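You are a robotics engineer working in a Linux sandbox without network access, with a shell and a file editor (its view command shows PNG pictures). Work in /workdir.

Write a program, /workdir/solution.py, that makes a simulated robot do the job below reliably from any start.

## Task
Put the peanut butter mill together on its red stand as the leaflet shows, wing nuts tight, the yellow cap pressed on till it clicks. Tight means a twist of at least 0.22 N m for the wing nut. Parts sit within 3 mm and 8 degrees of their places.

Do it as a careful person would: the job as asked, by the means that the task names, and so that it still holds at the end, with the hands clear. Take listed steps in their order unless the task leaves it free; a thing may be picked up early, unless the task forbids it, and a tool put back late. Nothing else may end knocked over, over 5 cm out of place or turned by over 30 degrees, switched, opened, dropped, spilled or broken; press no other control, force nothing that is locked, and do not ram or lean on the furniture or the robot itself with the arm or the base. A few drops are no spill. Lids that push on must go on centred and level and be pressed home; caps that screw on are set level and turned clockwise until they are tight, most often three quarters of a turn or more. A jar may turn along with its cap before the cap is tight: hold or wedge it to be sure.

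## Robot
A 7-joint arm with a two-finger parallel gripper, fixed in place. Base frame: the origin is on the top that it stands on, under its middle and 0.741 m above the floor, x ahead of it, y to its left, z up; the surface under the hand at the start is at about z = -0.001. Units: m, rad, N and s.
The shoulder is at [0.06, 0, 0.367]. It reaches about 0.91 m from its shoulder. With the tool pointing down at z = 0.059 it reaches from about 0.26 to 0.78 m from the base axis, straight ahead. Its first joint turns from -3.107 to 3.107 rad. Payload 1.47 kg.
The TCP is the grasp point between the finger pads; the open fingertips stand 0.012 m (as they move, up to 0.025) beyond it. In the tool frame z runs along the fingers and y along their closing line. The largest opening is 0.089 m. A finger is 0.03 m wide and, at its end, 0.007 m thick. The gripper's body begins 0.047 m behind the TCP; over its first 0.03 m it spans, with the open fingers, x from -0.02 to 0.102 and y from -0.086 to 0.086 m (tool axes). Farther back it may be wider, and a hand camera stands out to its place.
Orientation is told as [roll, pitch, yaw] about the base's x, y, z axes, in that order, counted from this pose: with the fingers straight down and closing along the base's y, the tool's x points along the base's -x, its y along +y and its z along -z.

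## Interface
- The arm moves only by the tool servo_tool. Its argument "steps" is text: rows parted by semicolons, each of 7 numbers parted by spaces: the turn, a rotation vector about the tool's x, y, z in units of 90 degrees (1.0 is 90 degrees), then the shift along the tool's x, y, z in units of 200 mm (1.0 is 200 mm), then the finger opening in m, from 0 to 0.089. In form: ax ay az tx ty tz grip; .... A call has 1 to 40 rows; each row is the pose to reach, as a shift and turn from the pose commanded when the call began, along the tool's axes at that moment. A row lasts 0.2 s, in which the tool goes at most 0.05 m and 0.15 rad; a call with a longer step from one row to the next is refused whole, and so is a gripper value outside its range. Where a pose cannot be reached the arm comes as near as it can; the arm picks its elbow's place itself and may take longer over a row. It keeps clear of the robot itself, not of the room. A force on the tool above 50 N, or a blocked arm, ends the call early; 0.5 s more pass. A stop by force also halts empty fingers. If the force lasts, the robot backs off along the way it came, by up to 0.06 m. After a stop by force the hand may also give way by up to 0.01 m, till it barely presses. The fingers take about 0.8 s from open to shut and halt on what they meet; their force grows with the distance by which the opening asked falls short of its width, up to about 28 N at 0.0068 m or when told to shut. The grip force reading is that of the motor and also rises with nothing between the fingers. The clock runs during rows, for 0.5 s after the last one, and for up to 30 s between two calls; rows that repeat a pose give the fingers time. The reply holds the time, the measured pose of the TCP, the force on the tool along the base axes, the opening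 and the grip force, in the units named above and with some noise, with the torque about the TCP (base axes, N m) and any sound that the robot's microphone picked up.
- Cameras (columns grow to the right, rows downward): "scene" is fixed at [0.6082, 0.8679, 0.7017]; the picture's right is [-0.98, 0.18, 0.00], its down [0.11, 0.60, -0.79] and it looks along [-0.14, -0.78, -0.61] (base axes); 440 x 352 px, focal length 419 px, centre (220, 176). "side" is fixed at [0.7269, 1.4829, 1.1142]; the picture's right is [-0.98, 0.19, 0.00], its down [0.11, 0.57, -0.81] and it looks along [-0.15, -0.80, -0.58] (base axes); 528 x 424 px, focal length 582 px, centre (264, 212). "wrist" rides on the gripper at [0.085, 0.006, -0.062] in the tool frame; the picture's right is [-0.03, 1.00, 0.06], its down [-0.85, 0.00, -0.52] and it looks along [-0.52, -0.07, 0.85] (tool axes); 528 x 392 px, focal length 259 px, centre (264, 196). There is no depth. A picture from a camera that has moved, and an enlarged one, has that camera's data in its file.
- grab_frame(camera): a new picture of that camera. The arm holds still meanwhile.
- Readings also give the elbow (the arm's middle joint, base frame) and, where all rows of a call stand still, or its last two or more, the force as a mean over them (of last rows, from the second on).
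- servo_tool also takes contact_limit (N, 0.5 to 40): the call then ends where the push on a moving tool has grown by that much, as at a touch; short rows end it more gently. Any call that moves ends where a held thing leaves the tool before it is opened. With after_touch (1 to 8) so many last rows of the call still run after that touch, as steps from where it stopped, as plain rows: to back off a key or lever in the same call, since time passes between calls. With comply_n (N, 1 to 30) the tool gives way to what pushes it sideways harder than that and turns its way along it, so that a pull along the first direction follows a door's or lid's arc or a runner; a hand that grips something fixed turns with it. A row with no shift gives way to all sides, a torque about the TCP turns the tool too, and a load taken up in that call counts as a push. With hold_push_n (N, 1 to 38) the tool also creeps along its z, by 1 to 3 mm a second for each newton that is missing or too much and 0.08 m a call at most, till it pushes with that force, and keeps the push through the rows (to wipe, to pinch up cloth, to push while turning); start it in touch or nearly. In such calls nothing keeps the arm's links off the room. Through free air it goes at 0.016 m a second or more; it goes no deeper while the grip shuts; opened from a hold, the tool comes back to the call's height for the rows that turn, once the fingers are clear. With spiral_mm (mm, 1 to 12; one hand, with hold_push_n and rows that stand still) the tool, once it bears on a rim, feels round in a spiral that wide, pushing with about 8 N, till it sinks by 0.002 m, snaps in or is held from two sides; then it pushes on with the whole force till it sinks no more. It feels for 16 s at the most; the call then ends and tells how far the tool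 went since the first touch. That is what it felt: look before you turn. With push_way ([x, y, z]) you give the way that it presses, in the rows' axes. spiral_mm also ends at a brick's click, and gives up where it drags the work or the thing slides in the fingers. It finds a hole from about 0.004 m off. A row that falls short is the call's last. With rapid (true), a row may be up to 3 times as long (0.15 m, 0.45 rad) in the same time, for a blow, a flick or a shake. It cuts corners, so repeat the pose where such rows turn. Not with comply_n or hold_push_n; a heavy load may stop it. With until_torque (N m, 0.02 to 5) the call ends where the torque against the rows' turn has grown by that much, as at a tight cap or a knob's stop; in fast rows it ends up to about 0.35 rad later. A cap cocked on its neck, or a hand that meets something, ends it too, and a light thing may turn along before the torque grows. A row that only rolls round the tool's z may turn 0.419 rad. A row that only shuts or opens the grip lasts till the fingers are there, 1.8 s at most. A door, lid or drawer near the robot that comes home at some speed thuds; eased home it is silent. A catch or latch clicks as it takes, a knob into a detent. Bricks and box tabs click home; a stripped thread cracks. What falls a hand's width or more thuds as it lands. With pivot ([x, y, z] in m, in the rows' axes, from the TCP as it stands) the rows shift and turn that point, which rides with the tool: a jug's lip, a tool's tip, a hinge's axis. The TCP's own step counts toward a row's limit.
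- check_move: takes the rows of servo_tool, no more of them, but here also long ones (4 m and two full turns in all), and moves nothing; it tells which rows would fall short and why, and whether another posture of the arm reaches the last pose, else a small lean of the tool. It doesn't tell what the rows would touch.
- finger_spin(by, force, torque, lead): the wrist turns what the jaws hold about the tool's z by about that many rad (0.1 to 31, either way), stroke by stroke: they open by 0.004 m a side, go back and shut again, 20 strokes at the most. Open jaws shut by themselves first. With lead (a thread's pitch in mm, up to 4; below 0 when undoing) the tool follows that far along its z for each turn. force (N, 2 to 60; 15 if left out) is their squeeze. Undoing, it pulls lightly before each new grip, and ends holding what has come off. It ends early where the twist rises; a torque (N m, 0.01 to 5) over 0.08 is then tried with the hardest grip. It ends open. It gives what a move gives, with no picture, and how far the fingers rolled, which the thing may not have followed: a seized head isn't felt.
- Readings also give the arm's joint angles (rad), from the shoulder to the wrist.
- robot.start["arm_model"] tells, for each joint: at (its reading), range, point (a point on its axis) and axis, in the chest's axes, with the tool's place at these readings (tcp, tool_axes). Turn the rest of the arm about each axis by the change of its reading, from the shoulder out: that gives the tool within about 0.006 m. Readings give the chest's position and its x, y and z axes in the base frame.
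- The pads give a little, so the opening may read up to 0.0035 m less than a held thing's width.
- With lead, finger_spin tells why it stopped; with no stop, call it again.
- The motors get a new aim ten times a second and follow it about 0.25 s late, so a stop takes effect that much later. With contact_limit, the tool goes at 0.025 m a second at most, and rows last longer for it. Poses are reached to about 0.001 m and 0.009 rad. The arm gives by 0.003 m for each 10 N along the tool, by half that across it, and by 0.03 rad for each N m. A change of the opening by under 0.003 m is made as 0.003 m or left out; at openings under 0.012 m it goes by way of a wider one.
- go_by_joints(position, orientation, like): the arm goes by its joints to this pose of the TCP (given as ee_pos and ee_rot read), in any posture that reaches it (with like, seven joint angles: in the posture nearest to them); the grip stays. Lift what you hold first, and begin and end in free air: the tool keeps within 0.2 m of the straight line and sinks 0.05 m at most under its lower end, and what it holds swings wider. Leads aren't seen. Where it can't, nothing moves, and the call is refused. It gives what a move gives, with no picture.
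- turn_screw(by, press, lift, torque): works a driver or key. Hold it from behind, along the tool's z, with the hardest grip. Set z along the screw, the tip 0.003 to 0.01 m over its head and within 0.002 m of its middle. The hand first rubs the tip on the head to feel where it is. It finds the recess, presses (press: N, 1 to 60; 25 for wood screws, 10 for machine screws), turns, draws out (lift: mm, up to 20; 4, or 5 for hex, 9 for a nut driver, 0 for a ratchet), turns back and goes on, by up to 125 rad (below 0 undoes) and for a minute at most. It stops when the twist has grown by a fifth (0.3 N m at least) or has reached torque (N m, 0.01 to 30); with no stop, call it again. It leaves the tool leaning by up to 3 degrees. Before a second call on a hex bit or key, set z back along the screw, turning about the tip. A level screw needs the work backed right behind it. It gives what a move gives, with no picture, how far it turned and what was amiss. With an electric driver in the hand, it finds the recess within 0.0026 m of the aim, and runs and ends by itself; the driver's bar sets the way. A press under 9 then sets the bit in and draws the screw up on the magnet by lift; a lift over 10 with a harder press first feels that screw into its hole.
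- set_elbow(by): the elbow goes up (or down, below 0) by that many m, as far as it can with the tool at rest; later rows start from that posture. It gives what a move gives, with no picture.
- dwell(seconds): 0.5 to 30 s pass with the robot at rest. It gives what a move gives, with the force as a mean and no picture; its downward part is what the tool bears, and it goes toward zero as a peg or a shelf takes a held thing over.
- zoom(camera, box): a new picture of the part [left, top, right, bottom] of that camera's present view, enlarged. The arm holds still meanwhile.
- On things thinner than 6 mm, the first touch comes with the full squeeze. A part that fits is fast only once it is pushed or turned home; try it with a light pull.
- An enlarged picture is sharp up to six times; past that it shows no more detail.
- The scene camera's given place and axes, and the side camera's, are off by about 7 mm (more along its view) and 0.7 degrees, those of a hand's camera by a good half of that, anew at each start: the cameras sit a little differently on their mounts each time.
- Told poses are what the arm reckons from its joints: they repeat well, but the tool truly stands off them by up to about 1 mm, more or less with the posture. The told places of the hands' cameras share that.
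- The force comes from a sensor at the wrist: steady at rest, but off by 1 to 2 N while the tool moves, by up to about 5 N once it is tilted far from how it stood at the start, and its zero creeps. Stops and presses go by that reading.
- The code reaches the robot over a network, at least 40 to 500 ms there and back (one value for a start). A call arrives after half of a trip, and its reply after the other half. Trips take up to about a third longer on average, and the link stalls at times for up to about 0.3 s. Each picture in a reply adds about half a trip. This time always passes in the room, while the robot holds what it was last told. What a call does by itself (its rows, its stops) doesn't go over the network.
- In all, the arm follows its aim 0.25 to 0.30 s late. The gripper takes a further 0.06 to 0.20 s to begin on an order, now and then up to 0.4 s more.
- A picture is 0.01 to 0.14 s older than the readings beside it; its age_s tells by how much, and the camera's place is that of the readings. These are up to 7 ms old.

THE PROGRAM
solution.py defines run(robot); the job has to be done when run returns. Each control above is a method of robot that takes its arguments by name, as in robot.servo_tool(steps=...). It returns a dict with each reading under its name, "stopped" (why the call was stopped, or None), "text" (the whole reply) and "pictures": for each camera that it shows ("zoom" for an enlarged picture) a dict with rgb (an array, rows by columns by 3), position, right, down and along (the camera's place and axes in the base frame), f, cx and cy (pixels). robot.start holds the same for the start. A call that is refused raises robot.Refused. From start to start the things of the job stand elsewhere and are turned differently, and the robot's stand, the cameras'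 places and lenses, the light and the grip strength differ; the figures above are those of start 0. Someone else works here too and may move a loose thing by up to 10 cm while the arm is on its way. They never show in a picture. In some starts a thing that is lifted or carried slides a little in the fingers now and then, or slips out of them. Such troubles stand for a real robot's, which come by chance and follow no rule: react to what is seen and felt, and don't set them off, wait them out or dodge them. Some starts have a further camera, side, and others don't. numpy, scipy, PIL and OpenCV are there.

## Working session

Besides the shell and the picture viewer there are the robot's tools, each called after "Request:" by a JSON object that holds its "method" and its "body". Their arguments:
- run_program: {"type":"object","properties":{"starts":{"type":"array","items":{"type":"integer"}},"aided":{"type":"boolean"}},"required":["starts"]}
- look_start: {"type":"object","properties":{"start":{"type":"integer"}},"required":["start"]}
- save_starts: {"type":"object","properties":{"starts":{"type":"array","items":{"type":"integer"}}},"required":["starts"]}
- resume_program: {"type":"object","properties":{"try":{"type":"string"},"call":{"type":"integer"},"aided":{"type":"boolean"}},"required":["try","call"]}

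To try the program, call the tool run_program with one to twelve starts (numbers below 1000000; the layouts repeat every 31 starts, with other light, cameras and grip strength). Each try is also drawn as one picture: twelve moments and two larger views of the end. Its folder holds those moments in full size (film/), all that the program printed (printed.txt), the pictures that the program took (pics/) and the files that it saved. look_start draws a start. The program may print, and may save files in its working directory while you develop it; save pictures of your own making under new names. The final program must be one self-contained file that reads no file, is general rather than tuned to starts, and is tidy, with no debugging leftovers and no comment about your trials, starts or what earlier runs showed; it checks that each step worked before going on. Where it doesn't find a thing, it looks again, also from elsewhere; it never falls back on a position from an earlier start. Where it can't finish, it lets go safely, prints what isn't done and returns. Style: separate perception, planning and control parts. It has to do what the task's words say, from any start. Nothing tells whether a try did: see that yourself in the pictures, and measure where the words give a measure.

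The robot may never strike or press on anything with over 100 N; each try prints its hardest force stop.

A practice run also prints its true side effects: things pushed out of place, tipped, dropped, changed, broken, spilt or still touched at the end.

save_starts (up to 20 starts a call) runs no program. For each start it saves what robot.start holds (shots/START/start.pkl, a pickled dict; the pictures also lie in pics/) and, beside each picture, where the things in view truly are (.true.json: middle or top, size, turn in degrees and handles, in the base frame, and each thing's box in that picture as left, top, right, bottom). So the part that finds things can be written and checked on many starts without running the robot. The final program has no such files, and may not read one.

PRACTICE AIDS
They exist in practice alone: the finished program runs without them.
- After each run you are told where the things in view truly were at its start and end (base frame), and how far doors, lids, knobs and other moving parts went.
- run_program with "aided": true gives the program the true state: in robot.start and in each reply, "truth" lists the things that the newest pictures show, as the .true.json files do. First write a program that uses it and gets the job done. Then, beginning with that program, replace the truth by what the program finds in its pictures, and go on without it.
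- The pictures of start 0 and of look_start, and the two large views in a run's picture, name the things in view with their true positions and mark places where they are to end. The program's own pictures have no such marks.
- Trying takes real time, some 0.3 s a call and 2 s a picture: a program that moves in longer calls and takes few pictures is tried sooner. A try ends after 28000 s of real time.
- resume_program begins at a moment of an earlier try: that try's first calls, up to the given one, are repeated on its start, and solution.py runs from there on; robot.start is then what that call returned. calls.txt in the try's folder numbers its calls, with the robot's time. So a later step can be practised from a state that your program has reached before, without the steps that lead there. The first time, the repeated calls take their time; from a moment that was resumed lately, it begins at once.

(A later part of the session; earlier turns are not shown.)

```bash
cd /workdir; cat src/35_survey.py src/37_inhand.py
```

```text
# =============================================================================
# Perception: the survey of the table
# =============================================================================

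class Chart:
    """A square grid on a level plane."""

    def __init__(self, middle, half, cell):
        self.corner, self.cell, self.count = middle - half * (X + Y), cell, int(2 * half / cell)

    def points(self, cells):
        return self.corner + np.asarray(cells, float) @ [X, Y] * self.cell

    def cells(self, points):
        return (points - self.corner)[..., :2] / self.cell

    def draw(self, view, image):
        """An image of that view as it falls on the plane."""
        lens = np.array([[view.f, 0, view.centre[0]], [0, view.f, view.centre[1]], Z])
        plane = np.column_stack([X * self.cell, Y * self.cell, self.corner - view.pose.p])
        return cv2.warpPerspective(image, lens @ view.pose.R.T @ plane, (self.count,) * 2,
                                   flags=cv2.INTER_LINEAR | cv2.WARP_INVERSE_MAP)

    def peaks(self, image, apart, least):
        """The places of the image's peaks, highest first."""
        image = image.astype(np.float32)
        while image.max() > least:
            cell = cv2.minMaxLoc(image)[3]
            yield self.points(cell)
            cv2.circle(image, cell, int(apart / self.cell), least - 1, -1)


def find_stand(views, near):
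    """The stand, roughly, from the reddest places that the views show, or None."""
    chart = Chart(near * [1, 1, 0] + 0.07 * Z, 0.6, 5 * MM)
    red = seen = 0
    for view in views:
        mask = chart.draw(view, view.open_pixels())
        red, seen = red + mask * (chart.draw(view, view.smooth(2.2)) @ [1, -1, 0]), seen + mask
    red = cv2.blur(red / np.maximum(seen, 1), (19, 19))
    for place in itertools.islice(chart.peaks(red, 0.08, 0.1), 4):
        guesses = [Body(STAND, Pose(place - 0.075 * Z, turn(Z * yaw)), 0.96) for yaw in circle(30)]
        fits = [refine(body, views, reach=8 * MM, x=0.02, y=0.02, z=0.003, yaw=0.2, scale=0.03)
                for _, body in scan(guesses, views, 0.05, 6 * MM, keep=4)]
        score, stand = best_scored((support(fit, views)[0], fit) for fit in fits)
        if score > 0.35:
            return stand
    return None


def match_stand(rough, views):
    """The stand in close pictures; the rough one may be off in size and place, askew, or the other way round."""
    sized = scan([replace(rough, scale=scale) for scale in np.arange(0.84, 1.11, 0.02)], views, 0.04, 2 * MM)[0][1]
    fits = []
    for half_turn in (0, np.pi):
        guesses = [sized.at(sized.pose.turned(Z * (half_turn + yaw))) for yaw in np.linspace(-0.18, 0.18, 13)]
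        guess = scan(guesses, views, 6 * MM, 2 * MM)[0][1]
        fits.append(refine(guess, views, reach=3 * MM, x=0.01, y=0.01, yaw=0.1, scale=0.05))
    return max(fits, key=lambda fit: support(fit, views)[0])


def grain_matches(views, chart):
    """Pairs of views, with the pixels at which both show the same spots of the table's grain."""
    grid = np.array(list(itertools.product(range(20, chart.count - 20, 32), repeat=2)), np.float32)
    maps = []
    for view in views:
        tones = chart.draw(view, view.smooth(0.5).mean(2))
        detail = tones - cv2.GaussianBlur(tones, (0, 0), 4)
        detail /= np.sqrt(cv2.GaussianBlur(detail ** 2, (0, 0), 4)) + 1e-3
        free = sample(cv2.erode(chart.draw(view, view.open_pixels()), np.ones((35, 35))), grid) > 0
        maps.append((view, np.clip(128 + 40 * detail, 0, 255).astype(np.uint8), free))
    for (a, map_a, free_a), (b, map_b, free_b) in itertools.combinations(maps, 2):
        cells = grid[free_a & free_b]
        if len(cells) < 10:
            continue
        moved, found, error = cv2.calcOpticalFlowPyrLK(map_a, map_b, cells, None, winSize=(31, 31), maxLevel=2)
        good = (found.ravel() > 0) & (error.ravel() < 22)
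        if good.sum() >= 5:
            yield a, a.project(chart.points(cells[good])), b, b.project(chart.points(moved[good]))


def calibrate(views, middle, table_z=None):
    """The camera's offset from its told pose, and the table's height, at which the views agree."""
    def adopt(numbers):
        correction = Pose(numbers[:3], turn(numbers[3:6]))
        for view in views:
            view.pose = view.told @ correction
        return correction, numbers[6] if table_z is None else table_z

    def misfit(numbers):
        z = adopt(numbers)[1]
        gaps = [(a.on_level(in_a, z) - b.on_level(in_b, z))[:, :2].ravel() for a, in_a, b, in_b in matches]
        return np.concatenate([*gaps, 0.03 * numbers]) / MM

    numbers = np.zeros(7)
    for cell, tolerance in ((4 * MM, 2.0), (2.5 * MM, 0.6), (1.5 * MM, 0.3), (1.5 * MM, 0.3)):
        matches = list(grain_matches(views, Chart(np.r_[middle[:2], adopt(numbers)[1]], 0.45, cell)))
        numbers = least_squares(misfit, numbers, loss="cauchy", f_scale=tolerance, x_scale=MM).x
    return adopt(numbers)


def find_leaflet(views, stand):
    """The leaflet, which stands behind the stand and faces it, or None."""
    best = 0.4, None
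    for x, y in itertools.product((0, -0.12, 0.12, -0.24, 0.24), (0.34, 0.46)):
        place = stand.pose.apply(x * X + y * Y)
        guesses = [Body(LEAFLET, Pose(place, turn(Z * (stand.pose.yaw + yaw))), scale)
                   for yaw in np.arange(-0.2, 0.21, 0.05) for scale in (0.94, 1.0, 1.06)]
        for _, guess in scan(guesses, views, 0.09, 12 * MM, keep=3):
            fit = refine(guess, views, reach=0.02, x=0.05, y=0.05, yaw=0.2, scale=0.1)
            best = best_scored([best, (support(fit, views)[0], fit)])
        if best[0] > 0.75:
            break
    return best[1]


def middle_value(layers):
    """The median of the layers where they are not NaN, and 0 where all are."""
    layers = np.sort(layers, 0)
    count = np.isfinite(layers).sum(0, keepdims=True)
    pair = [np.take_along_axis(layers, np.maximum(count - k, 0) // 2, 0)[0] for k in (0, 1)]
    return np.nan_to_num(sum(pair) / 2)


def find_table_edge(views, stand, fixed):
    """The corners of the wooden top round the stand."""
    chart = Chart(stand.pose.p, 0.8, 5 * MM)
    warmth = middle_value([np.where(chart.draw(view, view.open_pixels(fixed)),
                                    chart.draw(view, view.smooth(1.5)) @ [1, 0, -1], np.nan) for view in views])
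    near = slice(chart.count // 2 - 40, chart.count // 2 + 40)
    wood = np.uint8(warmth > 0.65 * np.percentile(warmth[near, near], 60))
    labels = cv2.connectedComponents(cv2.morphologyEx(wood, cv2.MORPH_OPEN, np.ones((13, 13))))[1]
    top = np.isin(labels, labels[near, near]) & (labels > 0)
    return chart.points(cv2.boxPoints(cv2.minAreaRect(cv2.findNonZero(np.uint8(top)))))


class TableMap:
    """The table's colours, scaled so that bare wood varies by about 1, where no known body covers it."""

    def __init__(self, views, chart, corners, known):
        top = np.zeros((chart.count,) * 2, np.uint8)
        cv2.fillConvexPoly(top, np.int32(chart.cells(corners)), 1)
        layers = [np.full((*top.shape, 3), np.nan, np.float32)]
        for view in views:
            mask = cv2.erode(top & chart.draw(view, view.open_pixels(known)), None) > 0
            if mask.sum() > 500:
                tones = chart.draw(view, view.smooth(0.5))
                layers.append(np.where(mask[..., None], tones - np.median(tones[mask], 0), np.nan))
        self.chart, self.seen = chart, np.isfinite(layers).any(0)[..., 0]
        colours = middle_value(layers)[tuple(distance_transform_edt(~self.seen, return_indices=True)[1])]
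        wood = (colours - cv2.blur(colours, (21, 21)))[self.seen][::3]
        for _ in range(6):
            spread = wood.T @ wood / (len(wood) + 1) + 0.01 ** 2 * np.eye(3) + 0.04 ** 2
            whiten = np.linalg.cholesky(np.linalg.inv(spread))
            wood = wood[norm(wood @ whiten) < 3]
        self.colours = np.uint8(np.clip(128 + 4 * colours @ whiten, 0, 255))

    def spots(self, radius):
        """Places where a patch of about that radius stands out, the clearest first."""
        cells = radius / self.chart.cell
        around = cv2.medianBlur(self.colours, int(2 * cells) * 2 + 1)
        contrast = np.minimum(norm(np.float32(self.colours) - around) / 4, 6) * self.seen
        return self.chart.peaks(cv2.GaussianBlur(contrast, (0, 0), 0.3 * cells), 1.1 * radius, 1.6)


def clearest(views, place, others, count=4):
    """The views that show a place from nearest, one for each camera position."""
    ring = place + 0.01 * Z + 0.015 * towards(circle(6))
    chosen = []
    for view in sorted(views, key=lambda v: (round(norm(v.pose.p - place), 2), norm(v.project(place) - v.size / 2))):
        if len(chosen) < count and all(norm(view.pose.p - v.pose.p) > 0.02 for v in chosen):
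            seen = view.shows(view.project(ring), 10)
            for body in (view.hand, *others):
                seen = seen & ~body.hides(ring, view.pose.p) if seen.any() else seen
            if seen.sum() >= 4:
                chosen.append(view)
    return chosen


def likeness(kind, body, views, others):
    """How much the pictures look like that kind of thing in the body's place (up to 1)."""
    score, share = support(body, views, others)
    seen = colour(body, views, others)
    off = np.abs(seen - np.clip(seen, *np.transpose([kind.lightness, kind.warmth]))).sum()
    return score * min(1.0, share / 0.35) - min(0.4, 2 * off)


def best_fit(kind, guesses, views, others, reach, grain):
    """The likeness and the body of the best guess, once slid over the table and refined."""
    is_lying = abs(guesses[0].pose.tilt - np.pi / 2) < 0.1
    spreads = dict(x=0.01, y=0.01, yaw=0.3)
    if is_lying and kind.period and not kind.side_looks:
        spreads.update(pitch=0.1)
    elif kind.slants and guesses[0].pose.tilt > 0.5 and len(views) > 1:
        spreads.update(z=0.01, roll=0.1)
    fits = [refine(guess, views, others, 1.5 * grain, turn(Z * guess.pose.yaw), **spreads)
            for _, guess in scan(guesses, views, reach, grain, others, keep=2)]
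    return best_scored((likeness(kind, fit, views, others), fit) for fit in fits)


SEEN, SURE = 0.5, 0.72
SMALL = 0.025


@dataclass(frozen=True)
class Group:
    """Kinds that show on the table as a patch of about that radius, within reach of their middles."""
    kinds: tuple
    patch: float
    reach: float
    tries: int


GROUPS = (Group((UPPER, HOPPER, PLATE, BLOCK), 0.045, 0.04, 6),
          Group((CRANK, SPINDLE), 0.022, 0.075, 12),
          Group((WORM, BUSH, RING, NUT, CAP, SPACER, SPRING), 0.013, 0.018, 14))


@dataclass(eq=False)
class Part:
    """A loose thing; its body is None while its place is not known."""
    kind: Kind
    body: Body = None
    fitted: bool = False
    misses: int = 0
    lost_at: list = field(default_factory=list)
    doubted_at: list = field(default_factory=list)


class Scene:
    """What is known of the table and of the things on it."""

    def __init__(self, stand, leaflet, views):
        self.stand, self.scale, self.table_z = stand, stand.scale, stand.pose.p[2]
        self.fixed = [stand, leaflet, Body(ROBOT_BASE, Pose())]
        self.wall = Body(WALL, leaflet.pose)
        self.corners = find_table_edge(views, stand, self.fixed)
        self.parts = [Part(kind) for kind in KINDS for _ in range(kind.count)]

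    def bodies(self, *but):
        return self.fixed + [part.body for part in self.parts if part.body and part not in but]

    def of_kind(self, kind):
        return [part for part in self.parts if part.kind is kind]

    def missing(self, *kinds):
        return [part for part in self.parts if part.kind in kinds and not part.body]

    def match(self, kind, posture, place, views, others, reach):
        """The likeness and the body of a thing that rests in that posture within reach of a place."""
        radius = kind.shape.radius
        grain = np.clip(0.08 * radius, 1.5 * MM, 5 * MM)
        period, looks = (kind.period, ()) if abs(posture[2, 2]) > 0.99 else (2 * np.pi, kind.side_looks)
        count = 3 if period == HEX else max(1, int(np.ceil(period * radius / grain / 2.5)))
        guesses = [kind.resting(place, turn(Z * yaw) @ posture, self.scale) for yaw in circle(count, period)]
        sets = [[replace(guess, shape=shape) for guess in guesses] for shape in looks or [kind.shape]]
        return best_scored(best_fit(kind, alike, views, others, reach, grain) for alike in sets)

    def suspects(self, group, views, middle, half):
        """The places in a square of the table where something of the group's size lies, the clearest first."""
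        chart = Chart(np.r_[middle[:2], self.table_z], half, 2 * MM)
        return TableMap(views, chart, self.corners, self.bodies()).spots(group.patch)

    def identify(self, coarse, fine, middle, half, fallen):
        """Looks for the missing parts in a square of the table; if fallen, on any of their faces."""
        for group in GROUPS:
            self.spot_spindle(fine)
            parts, finds = self.missing(*group.kinds), []
            if not parts:
                continue
            for place in itertools.islice(self.suspects(group, coarse, middle, half), group.tries + 2 * len(parts)):
                views = clearest(fine, place, self.bodies())
                if not views or not self.missing(*group.kinds) or self.is_taken(place):
                    continue
                here = [(*self.match(kind, posture, place, views, self.bodies(), group.reach), kind)
                        for kind in group.kinds if self.missing(kind)
                        for posture in (kind.postures + kind.slants)[:None if fallen else 1]]
                self.assign(here, SURE)
                finds += here
            self.assign(finds, SEEN)

    def is_taken(self, place):
        return any(norm((part.body.skin - place)[:, :2]).min() < 6 * MM for part in self.parts
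                   if part.body and not part.fitted)

    def assign(self, finds, least):
        for score, body, kind in sorted(finds, key=lambda find: -find[0]):
            for part in self.missing(kind)[:1]:
                doubted = any(norm(place - body.middle) < 0.012 for place in part.doubted_at)
                if score > (SURE if doubted else least) and not any(body.overlaps(b) for b in self.bodies()):
                    part.body = body

    def spot_spindle(self, views):
        """Looks for the missing spindle in its block."""
        block = self.of_kind(BLOCK)[0].body
        for part in self.missing(SPINDLE) if block else ():
            views = clearest(views, block.point(0, 0, 90), self.fixed)
            guesses = [Body(SPINDLE.shape, Pose(block.point(0, 0, 5), turn(Z * yaw)), self.scale)
                       for yaw in circle(4, HEX)]
            if views:
                score, body = best_fit(SPINDLE, guesses, views, self.bodies(), 3 * MM, 1.5 * MM)
                part.body = body if score > 0.4 else None

    def forget(self, part):
        if part.body:
            part.lost_at.append(part.body.middle)
            part.doubted_at.append(part.body.middle)
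        part.body = None

    def refit(self, part, view, fallen=False):
        """Corrects a loose part's pose from a close picture; forgets the part if it is not there."""
        kind, body, others = part.kind, part.body, self.bodies(part)
        score, fit = 0, None
        if not fallen:
            yaws = circle(8, HEX) - HEX / 2 if kind.period == HEX and body.pose.tilt < 0.1 else [0]
            guesses = [body.at(body.pose @ Pose(R=turn(Z * yaw))) for yaw in yaws]
            score, fit = best_fit(kind, guesses, [view], others, 7 * MM, 1 * MM)
        if score < SURE or kind is NUT:
            rival = best_scored(self.match(kind, posture, body.ground, [view], others, 0.025)
                                for posture in kind.postures)
            if rival[0] > max(SEEN, score + 0.03):
                score, fit = rival
        if score > 0.4:
            part.body = fit
        else:
            self.forget(part)
        return part.body is not None

    def review(self, views):
        """Forgets the loose parts that the views show to be gone."""
        for part in self.parts:
            near = part.body and not part.fitted and clearest(views, part.body.middle, self.bodies(part))
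            if near and support(part.body, near, self.bodies(part))[1] > 0.5:
                if best_fit(part.kind, [part.body], near, self.bodies(part), 3 * MM, 1.5 * MM)[0] < 0.35:
                    self.forget(part)

    def fit_over(self, part, seat, views, heights=(0,)):
        """The likeness and the body of a part that is about its seat, or by any of these heights over it."""
        yaws = {NUT: circle(24, np.pi), SPINDLE: circle(8, HEX), UPPER: (0, 0.2, -0.2)}.get(part.kind, (0,))
        sags = (0, 0.035, 0.07, 0.1) if part.kind is CRANK else (0,)
        guesses = [seat.at(seat.pose @ Pose(height * Z, turn(Z * yaw + Y * sag)))
                   for yaw, sag, height in itertools.product(yaws, sags, heights)]
        return best_fit(part.kind, guesses, views, self.bodies(part), 6 * MM, 1 * MM)

    def spot_seated(self, part, seat, views):
        """Looks whether a part that was let go on its seat is there; forgets it if not."""
        score, body = self.fit_over(part, seat, views)
        shift, angle = seat.pose.apart(body.pose)
        part.fitted = score > 0.4 and shift < 4.5 * MM and (part.kind is not UPPER or angle < 0.05)
        part.body = body
        if not part.fitted:
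            self.forget(part)

    def spot_threaded(self, part, seat, rise, views):
        """Looks for a missing part on its way down to its seat, which is that long."""
        views = clearest(views, seat.middle + 0.01 * Z, self.fixed)
        score, body = self.fit_over(part, seat, views, np.arange(0, rise + 1 * MM, 2 * MM)) if views else (0, None)
        if score > 0.54:
            part.body = body
            if seat.pose.apart(body.pose)[0] < 3.5 * MM:
                self.spot_seated(part, seat, views)

    def spot_on_mill(self, part, views):
        """Looks for a missing small part on the level faces of the stand and of what is fitted to it."""
        def has(kind):
            return self.of_kind(kind)[0].fitted

        finds, top = [], 106.8 if has(UPPER) else 96.7 if has(PLATE) else BOWL_FLOOR
        places = [*(towards(circle(12)) * [62, 46, 0] + 10 * Z), *(towards(circle(7)) * 32 + top * Z)]
        places += [side * STUD_X * X + top * Z for side in (-1, 1) if has(UPPER)]
        for place in (self.stand.point(*place) for place in places if part.kind.shape.radius < SMALL):
            if near := clearest(views, place, self.bodies()):
                finds += [(*self.match(part.kind, posture, place, near, self.bodies(), 0.024), part.kind)
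                          for posture in part.kind.postures]
        self.assign(finds, 0.6)


# =============================================================================
# Perception: the part in the hand, and its place on the mill
# =============================================================================

def level_axes(tool):
    """Towards the camera's side, along the closing line, and up."""
    across = unit(tool.R[:, 1] * [1, 1, 0])
    return np.column_stack([np.cross(across, Z), across, Z])


def locate_drooping(body, view, others, axes, pads):
    """The support and the body of a part that is held by its rim, so that it may tip either way."""
    down = np.cross(Z, unit(body.middle - pads))
    guesses = [body.at(body.pose.turned(down * droop + axes[:, 1] * swing, pads))
               for droop in (-0.03, 0, 0.03, 0.06, 0.09) for swing in np.linspace(-0.15, 0.15, 11)]
    fits = [guess for _, guess in scan(guesses, [view], 8 * MM, 1 * MM, others, axes.T[::2], keep=5)]
    for _ in range(2):
        fits = [refine(fit, [view], others, 1.5 * MM, axes, x=3 * MM, y=3 * MM, z=3 * MM, roll=0.1, pitch=0.1)
                for fit in fits]
    return best_scored((support(fit, [view], others)[0], fit) for fit in fits)


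def locate_held(body, view, others):
    """Where the picture shows a held part that should be as the body is, or None.

    The part may have stayed as it was, slid or spun between the pads, or swung about the closing line.
    A spring's coils look much like its outline, so the farther it seems to have moved, the better it has to fit.
    """
    axes, pads = level_axes(view.hand.pose), view.hand.pose.apply(0.02 * Z)
    doubt = 0.04 / MM if body.shape is SPRING.shape else 0

    def settle(guess, pitch):
        for _ in range(3):
            guess = refine(guess, [view], others, 1 * MM, axes, x=5 * MM, y=1 * MM, z=5 * MM, pitch=pitch, yaw=0.1)
        return support(guess, [view], others)[0] - doubt * norm(guess.middle - body.middle), guess

    def best_of(angles, axis, pivot, pitch):
        guesses = [body.at(body.pose.turned(axis * angle, pivot)) for angle in angles]
        guesses = [guess for _, guess in scan(guesses, [view], 0.012, 0.8 * MM, others, axes.T[::2], keep=2)]
        return best_scored(settle(guess, pitch) for guess in (fit, *guesses))

    fit = refine(body, [view], others, 1.5 * MM, axes, x=1 * MM, y=1 * MM, yaw=0.1)
    score = support(fit, [view], others)[0]
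    spins = np.linspace(-0.16, 0.16, 17) if body.radius > 0.06 else [0]
    slid_score, slid = best_of(spins, body.pose.R[:, 2], body.pose.p, 0.001)
    if slid_score > score + 0.03 or slid_score > score and abs(slid.middle[2] - fit.middle[2]) > 2 * MM:
        score, fit = slid_score, slid
    swings = np.linspace(-0.3, 0.3, 13) if score > 0.5 else np.linspace(-0.9, 0.9, 31)
    swung_score, swung = best_of(swings, axes[:, 1], pads, 0.1)
    if swung_score > score + 0.06 and body.pose.apart(swung.pose)[1] * body.radius > 1.5 * MM:
        score, fit = swung_score, swung
    if abs((body.pose.p - pads) @ axes[:, 1]) > 0.035 and body.pose.tilt < 0.5:
        score, fit = best_scored([(score, fit), locate_drooping(body, view, others, axes, pads)])
    return fit if score > 0.4 else None


def locate_host(host, view, others):
    """By how much the picture shows the stand or the spindle to be off its known place."""
    for reach in (3.5 * MM, 6 * MM):
        guesses = host, scan([host], [view], reach, 0.6 * MM, others)[0][1]
        fits = [refine(guess, [view], others, 1.2 * MM, x=1 * MM, y=1 * MM) for guess in guesses]
        score, fit = best_scored((support(fit, [view], others)[0] - 20 * norm(fit.pose.p - host.pose.p), fit)
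                                 for fit in fits)
        if score > 0.45:
            return fit.pose.p - host.pose.p
    return np.zeros(3)


def locate_turned(part, view, others):
    """A fitted part's body, turned about its axis if the picture clearly shows it so."""
    def best_of(yaws):
        guesses = [part.body.at(part.body.pose.turned(Z * yaw)) for yaw in yaws]
        guesses = [guess for guess in guesses if outline(guess, view, others).share > 0.5]
        return best_fit(part.kind, guesses, [view], others, 6 * MM, 1 * MM) if guesses else (0, None)

    score, turned = best_of(np.linspace(-0.8, 0.8, 81))
    return turned if score > max(SEEN, best_of([0])[0] + 0.1) else part.body
```

```bash
cd /workdir; cat src/52_grasp.py
```

```text
@dataclass(frozen=True)
class Step:
    """A step of the leaflet, in the stand's axes (mm).

    The part goes down at x. Its foot passes the ledges, heights at which it may catch
    on the mill, and ends at the height seat.
    """
    kind: Kind
    ledges: tuple
    seat: float
    x: float = 0.0

    @property
    def entry(self):
        return self.ledges[0]

    @property
    def rise(self):
        """The length (m) of its way down."""
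        return (self.entry - self.seat) * MM


SPINDLE_TOP, HEX_TOP, STUD_TOP = 207.4, 191.2, 136.0
STUDS = (-STUD_X, STUD_X)
KEYED = (PLATE, WORM, CRANK)
STEPS = (Step(BUSH, (BOWL_FLOOR,), 44.3),
         Step(RING, (75,), 75),
         Step(SPINDLE, (83, 75), 47),
         Step(PLATE, (SPINDLE_TOP, HEX_TOP), 88),
         Step(WORM, (SPINDLE_TOP, HEX_TOP), 109.2),
         *(Step(SPACER, (STUD_TOP,), 80, x) for x in STUDS),
         Step(UPPER, (SPINDLE_TOP, STUD_TOP), 97.9),
         *(Step(SPRING, (STUD_TOP,), 106.8, x) for x in STUDS),
         *(Step(NUT, (STUD_TOP,), 131.2, x) for x in STUDS),
         Step(HOPPER, (SPINDLE_TOP, 150, 123.3), 112.3),
         Step(CRANK, (SPINDLE_TOP, HEX_TOP), 175.2),
         Step(CAP, (SPINDLE_TOP,), 198.8))

PAD_SPOTS = np.array(list(itertools.product(np.arange(-14, 14.5, 2), [0], -np.arange(2, 32, 0.4)))) * MM


@dataclass(frozen=True)
class Grip:
    """A way to take a part (mm): the pads lie on two lines along its axis, from low to top.

    The lines are centred on x, in the part's axes, but for aside. The camera's side faces
    any of the yaws, and the lines lie by any of the offsets off the pads' middle. The pads
    stay above floor. With a lean outside leans, the grip only serves to move the part about
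    on the table. A rough grip takes the part as a lump, whichever way it lies, and may turn it.
    """
    width: float
    low: float
    top: float
    floor: float = None
    x: float = 0.0
    aside: float = 0.0
    yaws: tuple = tuple(circle(24))
    offsets: tuple = (0, 8, -8)
    leans: tuple = (-0.25, 0.85)
    rough: bool = False
    cost: float = 0.0

    def openings(self, body, spares):
        """The openings that are wider than the body by these spares (mm)."""
        return np.minimum((self.width * body.scale + np.array(spares)) * MM, FULL_OPENING)

    def holds(self, body, axes, ground_z):
        """For each offset that holds firmly enough: the tool's best pose with these axes, and its cost."""
        across = unit(-axes[:, 1] @ body.pose.R * [1, 1, 0])
        middle = self.x * X + self.aside * across
        lines = np.array([[body.point(*(middle + side * across + z * Z))
                           for z in self.top + spaced(6, 1) * (self.low - self.top)]
                          for side in (-self.width / 2, self.width / 2)])
        lines[..., 2] = np.maximum(lines[..., 2], ground_z + 3.55 * MM)
        tips = lines[:, 0].mean(0) - PAD_SPOTS @ axes.T
        corners = tips[:, None] + PAD_HALF * np.outer((-1, 1), axes[:, 0])
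        clear = (corners[..., 2] > ground_z + (1.5 + abs(axes[2, 1]) * (self.width / 2 + 12)) * MM).all(1)
        if axes[:, 2] @ body.pose.R[:, 2] < -0.3:
            clear &= (body.pose.local(corners)[..., 2] > (self.floor or self.low) * body.scale * MM).all(1)
        on_pads = (lines - tips[:, None, None]) @ axes
        inside = np.minimum(PAD_HALF - np.abs(on_pads[..., 0]), -on_pads[..., 2])
        firmness = np.clip(inside / (3 * MM), 0, 1).mean(2).min(1) * clear
        merit = firmness + 2 * PAD_SPOTS[:, 2] + 20 * np.minimum(inside, 6 * MM).mean((1, 2))
        choices = {(merit - 8 * np.abs(on_pads[..., 0].mean((1, 2)) - offset * MM)).argmax(): offset
                   for offset in self.offsets[::-1]}
        for best, offset in choices.items():
            if firmness[best] > 0.15:
                yield (Pose(tips[best] - fingertip(self.width * body.scale * MM) * axes[:, 2], axes),
                       self.cost + 2 * (1 - firmness[best]) + 0.06 * abs(offset))


ACROSS, NO_LEAN = (np.pi / 2, -np.pi / 2), (9, 9)
GRIPS = {
    BUSH: [Grip(32, 23.4, 30.7), Grip(32, 21.7, 30.7, floor=2, leans=NO_LEAN), Grip(20, 1, 8, leans=NO_LEAN)],
    RING: [Grip(32, 1.5, 8)],
    SPINDLE: [Grip(12, 105, 130, floor=95, yaws=tuple(circle(6) + HEX / 2), leans=(-0.5, 1.2)),
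              Grip(12, 70, 90, floor=60, yaws=ACROSS, leans=(0.6, 1.3), cost=1.5)],
    PLATE: [Grip(28, 10.5, 21.2)],
    WORM: [Grip(21, 46, 66, floor=42), Grip(33, 12, 34, floor=4, leans=NO_LEAN, cost=2.0)],
    SPACER: [Grip(18, 6, 17.9, floor=2.5)],
    UPPER: [Grip(52, 11, 25.4)],
    SPRING: [Grip(15.7, 3, 15.7, floor=2)],
    NUT: [Grip(38, 12.6, 20.3, floor=-12, yaws=ACROSS, leans=(-1.4, 1.6)),
          Grip(17, 3, 10.8, floor=1.5, yaws=(0, np.pi), cost=1.0)],
    HOPPER: [*(Grip(5.3, 48.5, 59, aside=side * 47.35, offsets=(0,)) for side in (-1, 1)),
             Grip(42.6, 0.5, 1.5, offsets=(0, 12, -12), leans=NO_LEAN)],
    CRANK: [Grip(14.6, 1.5, 7, x=38, yaws=(np.pi,)), Grip(25, 8.5, 20, cost=1.0),
            Grip(23.6, 25, 52, floor=10, x=103, leans=NO_LEAN, cost=2.0)],
    CAP: [Grip(22.9, 3, 13)],
}
ENDWAYS = Grip(21.6, 0, 0, leans=NO_LEAN, rough=True)
LEANS = (0, 0.2, -0.2, 0.4, -0.4, 0.55, -0.55, 0.67, 0.8, 0.95, 1.1)
ROLLS = (0, 0.35, -0.35, 0.7, -0.7, 1.05, -1.05)


def lump_grips(body):
    """Rough grips from all sides; the narrower the better."""
    skin, yaws = (body.skin - body.ground) / body.scale / MM, circle(24)
    across, height = skin @ towards(yaws + np.pi / 2).T, skin[:, 2].max()
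    widths = np.ptp(across, axis=0)
    for yaw, width, edge in zip(yaws, widths, across.max(0)):
        yield Grip(width, 0.3 * height, 0.6 * height, floor=1.5, aside=edge - width / 2, yaws=(yaw,), offsets=(0,),
                   leans=NO_LEAN, rough=True, cost=3 * width / widths.min() - 2)


def is_askew(part):
    """Whether it is a wing nut that lies with one wing on the table; a grip on its wings would flip it."""
    return part.kind is NUT and abs(part.body.pose.R[2, 0]) > 0.14


def holds(part):
    """The ways to hold a resting part: cost, grip and tool pose.

    The closing line is level, or else rolled about the axis of a round part that lies on its side.
    """
    ground, pose = part.body.ground, part.body.pose
    grips = [] if is_askew(part) else GRIPS[part.kind]
    if part.kind is NUT or part.body.radius < SMALL and pose.tilt > 0.3:
        grips = [*grips, *lump_grips(part.body)]
    for grip in grips:
        body = part.body.at(Pose(ground)) if grip.rough else part.body
        rolls = ROLLS if abs(body.pose.R[2, 2]) < 0.95 and grip.yaws == Grip.yaws else (0,)
        for yaw, lean in itertools.product(grip.yaws, LEANS):
            level, axis = leaning(body.pose.yaw + yaw, lean), body.pose.R[:, 2]
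            for roll in rolls if abs(level[:, 1] @ axis) < 0.1 else ():
                for tool, cost in grip.holds(body, turn(axis * roll) @ level, ground[2]):
                    yield cost + 1.5 * abs(roll), grip, tool


def resting_lean(part, tool):
    """The lean with which a hold keeps the part's posture, once its closing line is rolled level."""
    closing = tool.R[:, 1]
    level = unit(np.cross(Z, part.body.pose.R[:, 2])) if abs(closing[2]) > 0.1 else closing
    return lean_of(between(closing, level * np.sign(level @ closing)) @ tool.R)


@dataclass
class Access:
    """The tool's poses from a grasp up into free air, and the opening that there is room for."""
    path: list
    opening: float
    cost: float


@dataclass
class Transfer:
    """How a part is taken, and put where the goal is."""
    grip: Grip
    source: Access
    target: Access
    goal: Body
    cost: float


ROOMY = 6 * MM
SPARES = (16, 7)


def tightness(gap):
    """The cost of a gap that is less than roomy."""
    return 1.5 * (1 - gap / ROOMY) ** 2


def cheapest(options):
    return min(filter(None, options), key=lambda option: option.cost, default=None)


class Planner:
    """Chooses grasps and places for the parts of a scene."""

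    def __init__(self, model, scene, camera):
        self.model, self.scene, self.camera = model, scene, camera
        self.bare = Room([scene.stand], scene.table_z, camera)
        self.failed_poses = []

    def room(self, *but, more=()):
        return Room([*self.scene.bodies(*but), self.scene.wall, *more], self.scene.table_z, self.camera)

    def strain(self, tool):
        """A cost for how far the wrist leans and turns."""
        twist = wrap(heading(tool.R[:, 0]) - self.model.bearing(tool.p))
        return 0.6 * abs(tool.R[2, 0]) - 0.2 * tool.R[2, 0] + 0.02 * twist ** 2

    def mistrust(self, path):
        """A cost for each time that the hand has failed to get to about one of these poses, or to grasp there."""
        return sum(max(np.divide(pose.apart(failed), (0.02, 0.3))) < 1 for pose in path for failed in self.failed_poses)

    def access(self, room, tool, openings, rises, body=None):
        """The best way to the tool's pose, or None; on its way back it first goes up by any of the rises.

        The body is what it is to grasp there.
        """
        joints = self.model.solve(tool) if room.for_hand(tool, openings[-1], 1 * MM) > 0.8 * MM else None
        if joints is None or room.for_arm(self.model.forward(joints)[1]) < 0.01:
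            return None
        back, itself, found = -tool.R[:, 2], body and Room([body], -np.inf, self.camera), []
        if body and itself.for_hand(tool, openings[-1] - 4 * MM, 1 * MM) < 0:
            return None
        around = towards(heading(tool.R[:, 1]) + circle(8))
        least = tightness(room.for_hand(tool, openings[-1], ROOMY))
        ways = (0.06 * Z, 0.02 * Z + 0.08 * back, 0.09 * unit(back * [1, 1, 0.15]),
                *(0.06 * Z + 0.03 * around[::2]), *(0.03 * Z + 0.05 * around))
        for rank, (rise, way) in enumerate(itertools.product(rises, ways)):
            path, cost = [tool, tool.shifted(rise * Z), tool.shifted(rise * Z + way)], 0.2 * np.sqrt(rank)
            if found and cheapest(found).cost < cost + least or room.for_hand(path[-1], openings[-1], 0.013) < 0.012:
                continue
            if body and any(room.for_points(body.skin[::3] + rise * Z + share * way, 4 * MM) < 3 * MM
                            for share in spaced(8, 1)):
                continue
            postures = [joints, self.model.settle(path[1], joints), self.model.solve(path[2])]
            if any(q is None or np.abs(q - joints).max() > 1.0 for q in postures):
                continue
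            cost += 0.5 * max(self.model.awkwardness(q) for q in postures) + self.mistrust(path)
            poses = [tool] + [a.blend(b, share) for a, b in zip(path, path[1:])
                              for share in spaced(norm(b.p - a.p), 0.014)]
            for narrower, opening in enumerate(openings):
                gap = min(room.for_hand(pose, opening, ROOMY) for pose in poses)
                if gap > 1.2 * MM and not (body and any(itself.for_hand(pose, opening, 1 * MM) < 0.5 * MM
                                                        for pose in poses)):
                    found.append(Access(path, opening, cost + 0.4 * narrower + tightness(gap)))
                    if gap > 5 * MM:
                        return cheapest(found)
        return cheapest(found)

    def transfer(self, part, options, rise=0.016, spares=SPARES):
        """A good transfer among the options (cost, grip, tool pose that takes, tool pose that lets go), or None.

        To let go, the fingers open by any of the spares (mm) and then go up by rise.
        """
        room, lifts = self.room(part), self.lifts(part)
        known, best = {}, None

        def access(body, tool, grip, margins, rises):
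            key = (np.round(np.r_[tool.p, tool.R.ravel()] * 1e4).astype(int).tobytes(), grip.width, margins, rises)
            if key not in known:
                known[key] = self.access(room, tool, grip.openings(body, margins), rises, body)
            return known[key]

        def is_better(cost):
            return not best or cost < best.cost - 0.1 - 0.004 * len(known)

        options = [(cost + self.strain(tool) + self.strain(end), grip, tool, end) for cost, grip, tool, end in options]
        for cost, grip, tool, end in sorted(options, key=lambda option: option[0]):
            source = is_better(cost) and access(part.body, tool, grip, SPARES, lifts)
            if source and is_better(cost + source.cost):
                goal = part.body.at(end @ tool.inverse() @ part.body.pose)
                if target := access(goal, end, grip, spares, (rise,)):
                    best = cheapest([best, Transfer(grip, source, target, goal, cost + source.cost + target.cost)])
        return best

    def lifts(self, part):
        """By how much a part may rise before it moves aside: enough to come off what it is threaded on."""
        stand, foot = self.scene.stand, part.body.pose.p
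        for step in STEPS:
            mouth = stand.point(step.x, 0, step.entry)
            if step.kind is part.kind and norm((mouth - foot)[:2]) < 0.015:
                return (max(mouth[2] - foot[2], 0) + 0.01,)
        return (0.045,) if part.kind is SPINDLE and part.body.pose.tilt < 0.3 else (0.01, 0.003, 0.022)

    def seat(self, step):
        """The step's part as it sits in the end."""
        stand, spindle = self.scene.stand, self.scene.of_kind(SPINDLE)[0].body
        yaw = stand.pose.yaw
        if step.kind in KEYED:
            yaw += wrap(spindle.pose.yaw - yaw, HEX)
        return Body(step.kind.shape, Pose(stand.point(step.x, 0, step.seat), turn(Z * yaw)), stand.scale)

    def to_seat(self, part, step):
        """A transfer that takes the part straight to its seat, or None."""
        seat, options = self.seat(step), []
        count = round(2 * np.pi / step.kind.period) if step.kind.period and step.kind is not NUT else 24
        goals = [seat.pose.turned(Z * yaw) for yaw in circle(count)]
        for cost, grip, tool in holds(part) if part.body.pose.tilt < 1.8 else ():
            hold = part.body.pose.inverse() @ tool
            if grip.leans[0] <= lean_of(hold.R) <= grip.leans[1]:
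                options += [(cost, grip, tool, goal @ hold) for goal in goals]
        return self.transfer(part, options, step.rise * seat.scale + 0.016, SPARES[1:])

    def free_spots(self, part):
        """Roomy places on the table within easy reach, the best first."""
        scene = self.scene
        chart = Chart(scene.stand.pose.p, 0.45, 0.015)
        places = chart.points(np.dstack(np.meshgrid(*[np.arange(chart.count)] * 2)))
        things = np.vstack([body.skin[::4, :2] for body in scene.bodies(part)])
        sides = unit(np.roll(scene.corners, -1, 0) - scene.corners)
        inward = np.cross(Z, sides) * np.sign(np.cross(sides[0], sides[1])[2])
        inside = ((places[..., None, :] - scene.corners) * inward).sum(-1).min(-1)
        merit = (np.minimum(cKDTree(things).query(places[..., :2])[0], 0.13)
                 - 0.2 * np.abs(self.model.span(places) - 0.47) - 0.05 * norm(places - part.body.middle))
        usable = ((inside > 0.12) & (np.abs(self.model.span(places) - 0.47) < 0.17)
                  & (scene.wall.pose.local(places)[..., 1] < -0.08))
        return list(itertools.islice(chart.peaks(np.where(usable, merit, -1), 0.08, -0.5), 3))

    def releases(self, part, hold, lean, spot):
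        """Options that end a hold with that lean, as low over a spot as the part and the hand can go."""
        cost, grip, tool = hold
        grasp = part.body.pose.inverse() @ tool
        if -0.95 < lean < 1.58:
            rotation = leaning(self.model.bearing(spot), lean) @ grasp.R.T
            end = part.kind.resting(spot, rotation, part.body.scale).pose @ grasp
            drop = max(0.0, 1.4 * MM - self.bare.over_table(end, grip.width * part.body.scale * MM).min())
            for yaw in circle(12) if drop < 8 * MM else ():
                yield cost + 100 * drop, grip, tool, end.shifted(drop * Z).turned(Z * yaw, spot)

    def righting(self, part, ways, spot):
        """A transfer that tips the part into a more upright posture, or near enough to fall into it."""
        tilts = {round(Pose(R=posture).tilt, 3) for posture in part.kind.postures}
        tilts, options = [tilt for tilt in tilts if tilt < part.body.pose.tilt - 0.12], []
        for (cost, grip, tool), tilt, short, side in itertools.product(ways, tilts, (0, 0.2, 0.42), (1, -1)):
            if not grip.rough:
                lean = wrap(lean_of(part.body.pose.R.T @ tool.R) + side * (tilt + short))
                options += self.releases(part, (cost + 0.6 * tilt + 2 * short, grip, tool), lean, spot)
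        return self.transfer(part, options)

    def tipping(self, part, ways, spot):
        """A transfer that stands a wing nut on the end of its lower wing, from where it tips on to its foot."""
        if not is_askew(part):
            return None
        wings = part.body.pose.R[:, 0]
        axes = leaning(heading(wings * wings[2]), -0.04)
        tool = Pose(part.body.ground + 1.5 * MM * Z - fingertip(ENDWAYS.width * MM) * axes[:, 2], axes)
        return self.transfer(part, self.releases(part, (0, ENDWAYS, tool), 1.16, spot), spares=(70,))

    def moving(self, part, ways, spot):
        """A transfer that keeps the part's posture; if it lies, its top ends pointing away from the robot."""
        axis, outward = part.body.pose.R[:, 2], towards(self.model.bearing(spot))
        options = [option for hold in ways for option in self.releases(part, hold, resting_lean(part, hold[2]), spot)]
        return self.transfer(part, [(cost, grip, tool, end) for cost, grip, tool, end in options
                                    if outward @ end.R @ tool.R.T @ axis > 0.9 * norm(axis[:2]) - 0.2])

    def to_table(self, part):
        """A transfer that leaves the part more upright, or else where it is easier to take; or None."""
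        ways = list(holds(part))
        plans = (plan(part, ways, spot) for plan, spot in itertools.product(
            (self.tipping, self.righting, self.moving), self.free_spots(part)))
        return next(filter(None, plans), None)

    def aside(self, part, plan):
        """The transfer of a held part, changed to end on a free spot or else where it began."""
        room, tool = self.room(part), plan.source.path[0]
        leans = [lean_of(part.body.pose.R.T @ tool.R)] * (not plan.grip.rough) + [resting_lean(part, tool)]
        for lean, spot in itertools.product(leans, self.free_spots(part) if part.kind is not SPINDLE else ()):
            ends = [end for *_, end in self.releases(part, (0, plan.grip, tool), lean, spot)]
            for end in sorted(ends, key=self.strain):
                goal = part.body.at(end @ tool.inverse() @ part.body.pose)
                if access := self.access(room, end, [plan.target.opening], [0.016], goal):
                    return replace(plan, target=access, goal=goal)
        return replace(plan, target=plan.source, goal=part.body)

    def loose_parts(self):
        """The parts that lie about and may be moved."""
        return [part for part in self.scene.parts
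                if part.body and not part.fitted and part.kind not in (BLOCK, SPINDLE)]

    def neighbours(self, part):
        """The loose parts that may be in the hand's way to this one, the nearest first."""
        gaps = {other: norm(other.body.skin - part.body.middle).min() for other in self.loose_parts()}
        return sorted((other for other in gaps if gaps[other] < 0.1 and other is not part), key=gaps.get)

    def gets_boxed_in(self, part):
        """Whether the mill, as it will have grown by a loose part's turn, leaves the hand no sure way to that part."""
        stand, body = self.scene.stand, part.body
        outward = (body.middle - stand.pose.p) * [1, 1, 0]
        if norm(outward) > 0.2:
            return False
        earlier = STEPS[:max(k for k, step in enumerate(STEPS) if step.kind is part.kind)]
        mill = [Body(step.kind.shape, Pose(stand.point(step.x, 0, step.seat) + 5 * MM * unit(outward),
                                           stand.pose.R @ turn(Z * yaw)), stand.scale)
                for step in earlier for yaw in circle(4 if step.kind is NUT else 1, np.pi)]
        room = self.room(*self.loose_parts(), more=mill)
        return not any(self.access(room, tool, grip.openings(body, SPARES), self.lifts(part), body)
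                       for _, grip, tool in holds(part))

    def from_above(self, part, tips, yaws, opening):
        """The best way for the tips of upright fingers to that point on a fitted part, or None."""
        room = self.room(part)
        ways = [self.access(room, Pose(tips + fingertip(opening) * Z, leaning(yaw)), [opening], [0.008])
                for yaw in yaws]
        return cheapest(way and replace(way, cost=way.cost + self.strain(way.path[0])) for way in ways)
```

```bash
cd /workdir; cat src/60_control.py src/62_eye.py src/64_scout.py
```

```text
# =============================================================================
# Control
# =============================================================================

class Setback(Exception):
    """A step did not work out; it may be tried again."""


class Arm:
    """Moves the arm and keeps track of its readings and of the pose last commanded."""

    def __init__(self, robot):
        self.robot = robot
        self.model = ArmModel(robot.start)
        self.opening = min(robot.start["grip_width"], FULL_OPENING)
        self.has_clicked = False
        self.read(robot.start)
        self.aim = self.tool

    def read(self, reply):
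        self.tool = Pose(np.array(reply["ee_pos"]),
                         Rotation.from_euler("xyz", reply["ee_rot"]).as_matrix() @ TOOL_DOWN)
        self.joints = np.array(reply["joint angles"])
        self.force = np.array(reply.get("mean force", reply["ft_force"]))
        self.torque = np.array(reply["moment"])
        self.width = reply["grip_width"]
        self.has_clicked |= bool(re.search("heard: .*(click|snap)", reply["text"]))
        self.stopped = reply["stopped"] or ("out of reach" if "out of reach" in reply["text"] else None)

    @property
    def is_holding(self):
        return self.width > self.opening + 1 * MM and "left the tool" not in (self.stopped or "")

    def servo(self, poses, **options):
        """One servo call through these poses; tells whether it ran to its end."""
        begin, end, rows = self.aim, poses[-1], []
        for pose in poses:
            step = begin.inverse() @ pose
            numbers = (*turn_vector(step.R) / (np.pi / 2), *step.p / 0.2, min(self.opening, 0.0888))
            rows.append(" ".join(f"{n:.6f}" for n in numbers))
        try:
            self.read(self.robot.servo_tool(steps="; ".join(rows), **options))
        except self.robot.Refused as refusal:
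            raise Setback(f"a move was refused ({refusal})")
        way = end.p - begin.p
        if not self.stopped:
            self.aim = end if norm(self.tool.p - end.p) < 8 * MM or norm(self.force) > 4 else self.tool
        elif "on the row's line" in self.stopped and begin.apart(end)[1] < 0.02:
            self.aim = begin.blend(end, (self.tool.p - begin.p) @ way / max(way @ way, 1e-12))
        else:
            self.aim = self.tool
        return not self.stopped

    def follow(self, poses, **options):
        return all(self.servo(poses[k:k + 40], **options) for k in range(0, len(poses), 40))

    def line(self, *corners, step=0.03):
        """Poses in short steps from the present aim through the corners."""
        poses = []
        for a, b in zip((self.aim, *corners), corners):
            count = int(max(np.divide(a.apart(b), (step, 0.12)))) + 1
            poses += [a.blend(b, (k + 1) / count) for k in range(count)]
        return poses

    def move(self, pose, step=0.03, rest=0, **options):
        return self.follow(self.line(pose, step=step) + [pose] * rest, **options)

    def feel(self, pose, limit, step):
        """Moves slowly towards the pose; tells whether it got there without a touch."""
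        return self.move(pose, step, contact_limit=limit)

    def spiral(self, push):
        """Bears down and feels round in a spiral, then follows the way in if there is one."""
        self.servo([self.aim] * 2, hold_push_n=push, spiral_mm=4, push_way=(-Z @ self.aim.R).tolist())
        self.aim = self.tool

    def bear(self, place, push):
        """Bears down with that force, and steers towards a place against the arm's sideways give."""
        aim = self.aim.shifted((place - self.tool.p) * [1, 1, 0])
        self.follow(self.line(aim, step=1 * MM) + [aim] * 7, hold_push_n=push)

    def grip(self, opening):
        opening = float(np.clip(opening, 0, FULL_OPENING))
        if abs(opening - self.opening) > 1 * MM:
            self.opening = opening
            self.follow([self.aim] * 2)

    def swing_to(self, pose, joints, halvings=3):
        """Goes to a pose by the joints, in the given posture; in shorter legs if it is refused."""
        angles = Rotation.from_matrix(pose.R @ TOOL_DOWN).as_euler("xyz")
        try:
            self.read(self.robot.go_by_joints(position=pose.p.tolist(), orientation=angles.tolist(),
                                              like=joints.tolist()))
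        except self.robot.Refused:
            halfway = (self.joints + joints) / 2
            if not halvings or np.abs(joints - halfway).max() < 0.1:
                return self.move(pose)
            return (self.swing_to(self.model.forward(halfway)[0], halfway, halvings - 1)
                    and self.swing_to(pose, joints, halvings - 1))
        arrived = not self.stopped and self.tool.apart(pose)[0] < 5 * MM
        self.aim = pose if arrived else self.tool
        return arrived

    def travel(self, pose, room, load=None):
        """Goes to a pose through free air; tells whether it got there."""
        goal = self.model.solve(pose)
        plan = partial(plan_route, self.model, room, self.joints, goal, self.width, load)
        route = goal is not None and (plan(strays=0) or plan(strays=30))
        if not route:
            return False
        poses = [self.model.forward(joints)[0] for joints in route[:-1]] + [pose]
        return all(self.swing_to(*leg) for leg in zip(poses, route))


class Eye:
    """The wrist camera."""

    def __init__(self, robot, arm):
        self.robot, self.arm = robot, arm
        self.lens = View(robot.start["pictures"]["wrist"])
        self.told_mount = arm.tool.inverse() @ self.lens.told
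        self.correction = Pose()

    @property
    def mount(self):
        return self.told_mount @ self.correction

    def enlarge(self, corner, size):
        box = [int(round(n)) for n in (*corner, *(corner + size))]
        return self.robot.zoom(camera="wrist", box=box)["pictures"]["zoom"]

    def view(self, picture):
        view = View(picture, self.correction)
        view.hand = Body(finger_shape(round(self.arm.width / MM)), view.told @ self.told_mount.inverse())
        return view

    def wide(self):
        return self.view(self.robot.grab_frame(camera="wrist")["pictures"]["wrist"])

    def quarters(self):
        size = 0.55 * self.lens.size
        return [self.view(self.enlarge((self.lens.size - size) * corner, size))
                for corner in itertools.product((0, 1), repeat=2)]

    def close_up(self, points, margin):
        """An enlarged picture that holds these points, with a margin (a length) round them."""
        local = (self.arm.tool @ self.mount).local(np.atleast_2d(points))
        scale = self.lens.f / np.maximum(local[:, 2:], 0.02)
        low, high = ((local[:, :2] - margin) * scale).min(0), ((local[:, :2] + margin) * scale).max(0)
        finest = max(1 / 6, 0.16 * MM * scale.mean())
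        size = self.lens.size * np.clip(((high - low) / self.lens.size).max(), finest, 1)
        corner = np.clip(self.lens.centre + (low + high - size) / 2, 0, self.lens.size - size)
        return self.view(self.enlarge(corner, size))


class Scout:
    """Takes the camera round the table."""

    def __init__(self, arm, eye):
        self.arm, self.eye = arm, eye
        self.variations = itertools.cycle(((1.0, 1.0, 0.0), (1.3, 0.85, 0.4), (0.6, 1.1, -0.4)))

    def sweep(self, angles):
        """The angles in the order that spares the wrist a long turn."""
        return angles[::-1] if self.arm.joints[6] < 0 else angles

    def pan(self, height):
        """Wide pictures all round the hand's place."""
        place, views = np.r_[self.arm.tool.p[:2], height], []
        for angle in self.sweep((-2.36, -0.79, 0.79, 2.36)):
            pose = Pose(place, leaning(self.arm.model.bearing(place) + angle))
            joints = self.arm.model.solve(pose)
            if joints is not None and self.arm.swing_to(pose, joints):
                views.append(self.eye.wide())
        return views

    def circle(self, middle, radius, height, angles, room):
        """Stops with the camera looking down from each of some places round the middle."""
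        mount, bearing = self.eye.mount, self.arm.model.bearing(middle)
        down = np.arctan2(-mount.R[0, 2], mount.R[2, 2])
        self.arm.grip(FULL_OPENING)
        for angle in self.sweep(angles):
            place = middle + radius * towards(bearing + angle) + height * Z
            for share, lean in ((0.6, down), (0.3, down), (0.6, 0.25), (0.3, 0.25), (0.3, 0.8)):
                axes = leaning(bearing + share * angle, lean)
                pose = Pose(place - axes @ mount.p, axes)
                if room.for_hand(pose, FULL_OPENING) > 0.025 and self.arm.travel(pose, room):
                    yield
                    break

    def fit_stand(self, stand, wides, close_ups, others, table_z=None):
        """Corrects the camera's mount in all these views, and the stand with it."""
        self.eye.correction, table_z = calibrate(wides, stand.pose.p, table_z)
        for view in (*close_ups, *others):
            view.pose = view.told @ self.eye.correction
        return match_stand(stand.at(Pose(np.r_[stand.pose.p[:2], table_z], stand.pose.R)), close_ups)

    def touch_bowl(self, stand, room):
        """The height of the bowl's floor, by touch."""
        arm, opening = self.arm, 0.03
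        floor = stand.point(0, 0, BOWL_FLOOR) + fingertip(opening) * Z
        bearing = arm.model.bearing(floor)
        pose = Pose(floor, leaning(bearing + wrap(stand.pose.yaw + np.pi / 2 - bearing, np.pi)))
        arm.grip(opening)
        if not (arm.travel(pose.shifted(0.11 * Z), room) and arm.move(pose.shifted(0.015 * Z))):
            raise Setback("the stand is out of reach")
        if arm.feel(pose.shifted(-0.015 * Z), 2.5, 1.5 * MM):
            raise Setback("the stand's bowl is not where it was seen")
        height = arm.tool.p[2] - fingertip(arm.width)
        arm.move(pose.shifted(0.11 * Z))
        return height

    def spot_stand(self):
        """Looks round for the stand, then at it from above; gives it, and the pictures from all round."""
        pan, stand = [], None
        for height in (0.42, 0.52, 0.33):
            if not stand:
                pan += self.pan(height)
                stand = find_stand(pan, self.arm.tool.p)
        if not stand:
            raise Setback("the red stand is not to be seen")
        room = Room([stand, Body(ROBOT_BASE, Pose())], stand.pose.p[2], self.eye.mount)
        for _ in self.circle(stand.pose.p, 0, 0.5, (0,), room):
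            stand = match_stand(stand, [self.eye.close_up(stand.skin[::20], 0.03)])
        return stand, pan

    def survey(self):
        """Finds the stand, the leaflet and the parts, and corrects the camera's mount."""
        stand, pan = self.spot_stand()
        behind = stand.pose @ Pose(0.3 * Y)
        room = Room([stand, Body(LEAFLET, behind), Body(WALL, behind), Body(ROBOT_BASE, Pose())],
                    stand.pose.p[2], self.eye.mount)
        wides, quarters, close_ups = [], [], []
        for _ in self.circle(stand.pose.p, 0.2, 0.56, (-2.6, -1.57, -0.52, 0.52, 1.57, 2.6), room):
            wides.append(self.eye.wide())
            quarters += self.eye.quarters()
            close_ups.append(self.eye.close_up(stand.skin[::20], 0.008))
        if len(wides) < 2:
            raise Setback("the camera cannot be taken round the stand")
        stand = self.fit_stand(stand, pan + wides, close_ups, quarters)
        table_z = self.touch_bowl(stand, room) - BOWL_FLOOR * stand.scale * MM
        stand = self.fit_stand(stand, pan + wides, close_ups, quarters, table_z)
        scene = Scene(stand, find_leaflet(pan + wides, stand) or Body(LEAFLET, behind), wides)
        scene.identify(wides, quarters, stand.pose.p, 0.55, fallen=False)
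        return scene

    def comb(self, planner, part, step, place, half, radius, height, angles):
        """Goes round a place twice: to pick out where the part may be in that square, and to look there closely."""
        scene, model, seat = planner.scene, self.arm.model, planner.seat(step)
        middle = model.shoulder + np.clip(model.span(place), 0.3, 0.6) * towards(model.bearing(place))
        lap = partial(self.circle, np.r_[middle[:2], scene.table_z], radius, height, angles, planner.room())
        wides, quarters, close_ups, seat_views = [], [], [], []
        for _ in lap():
            wides.append(self.eye.wide())
            quarters += self.eye.quarters()
        scene.review(quarters)
        group = next(group for group in GROUPS if part.kind in group.kinds)
        suspects = list(itertools.islice(scene.suspects(group, wides, place, half), 3))
        for _ in lap():
            close_ups += [self.eye.close_up(suspect, seat.radius + group.reach) for suspect in suspects]
            if any(norm((lost - seat.middle)[:2]) < 0.07 for lost in part.lost_at):
                seat_views.append(self.eye.close_up(np.vstack([seat.skin, seat.skin + step.rise * Z]), 0.02))
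        scene.spot_threaded(part, seat, step.rise * seat.scale, seat_views)
        scene.identify(wides, close_ups + quarters, place, half, fallen=True)
        if not part.body:
            scene.spot_on_mill(part, quarters)

    def search(self, planner, part, step):
        """Looks for a missing part: round the place where it was lost, then all over the table."""
        rounds = [(place, 0.25, 0.1, 0.4, (-2.1, 0, 2.1)) for place in part.lost_at[-1:]]
        rounds += [(planner.scene.stand.pose.p, 0.65, 0.25, 0.5, (-2.7, -1.8, -0.9, 0, 0.9, 1.8, 2.7))]
        wider, higher, further = next(self.variations)
        for place, half, radius, height, angles in rounds:
            self.comb(planner, part, step, place, half, wider * radius, higher * height, np.add(angles, further))
            if part.body:
                return
        part.doubted_at.clear()
        raise Setback(f"the {part.kind.name} is not to be seen")
```

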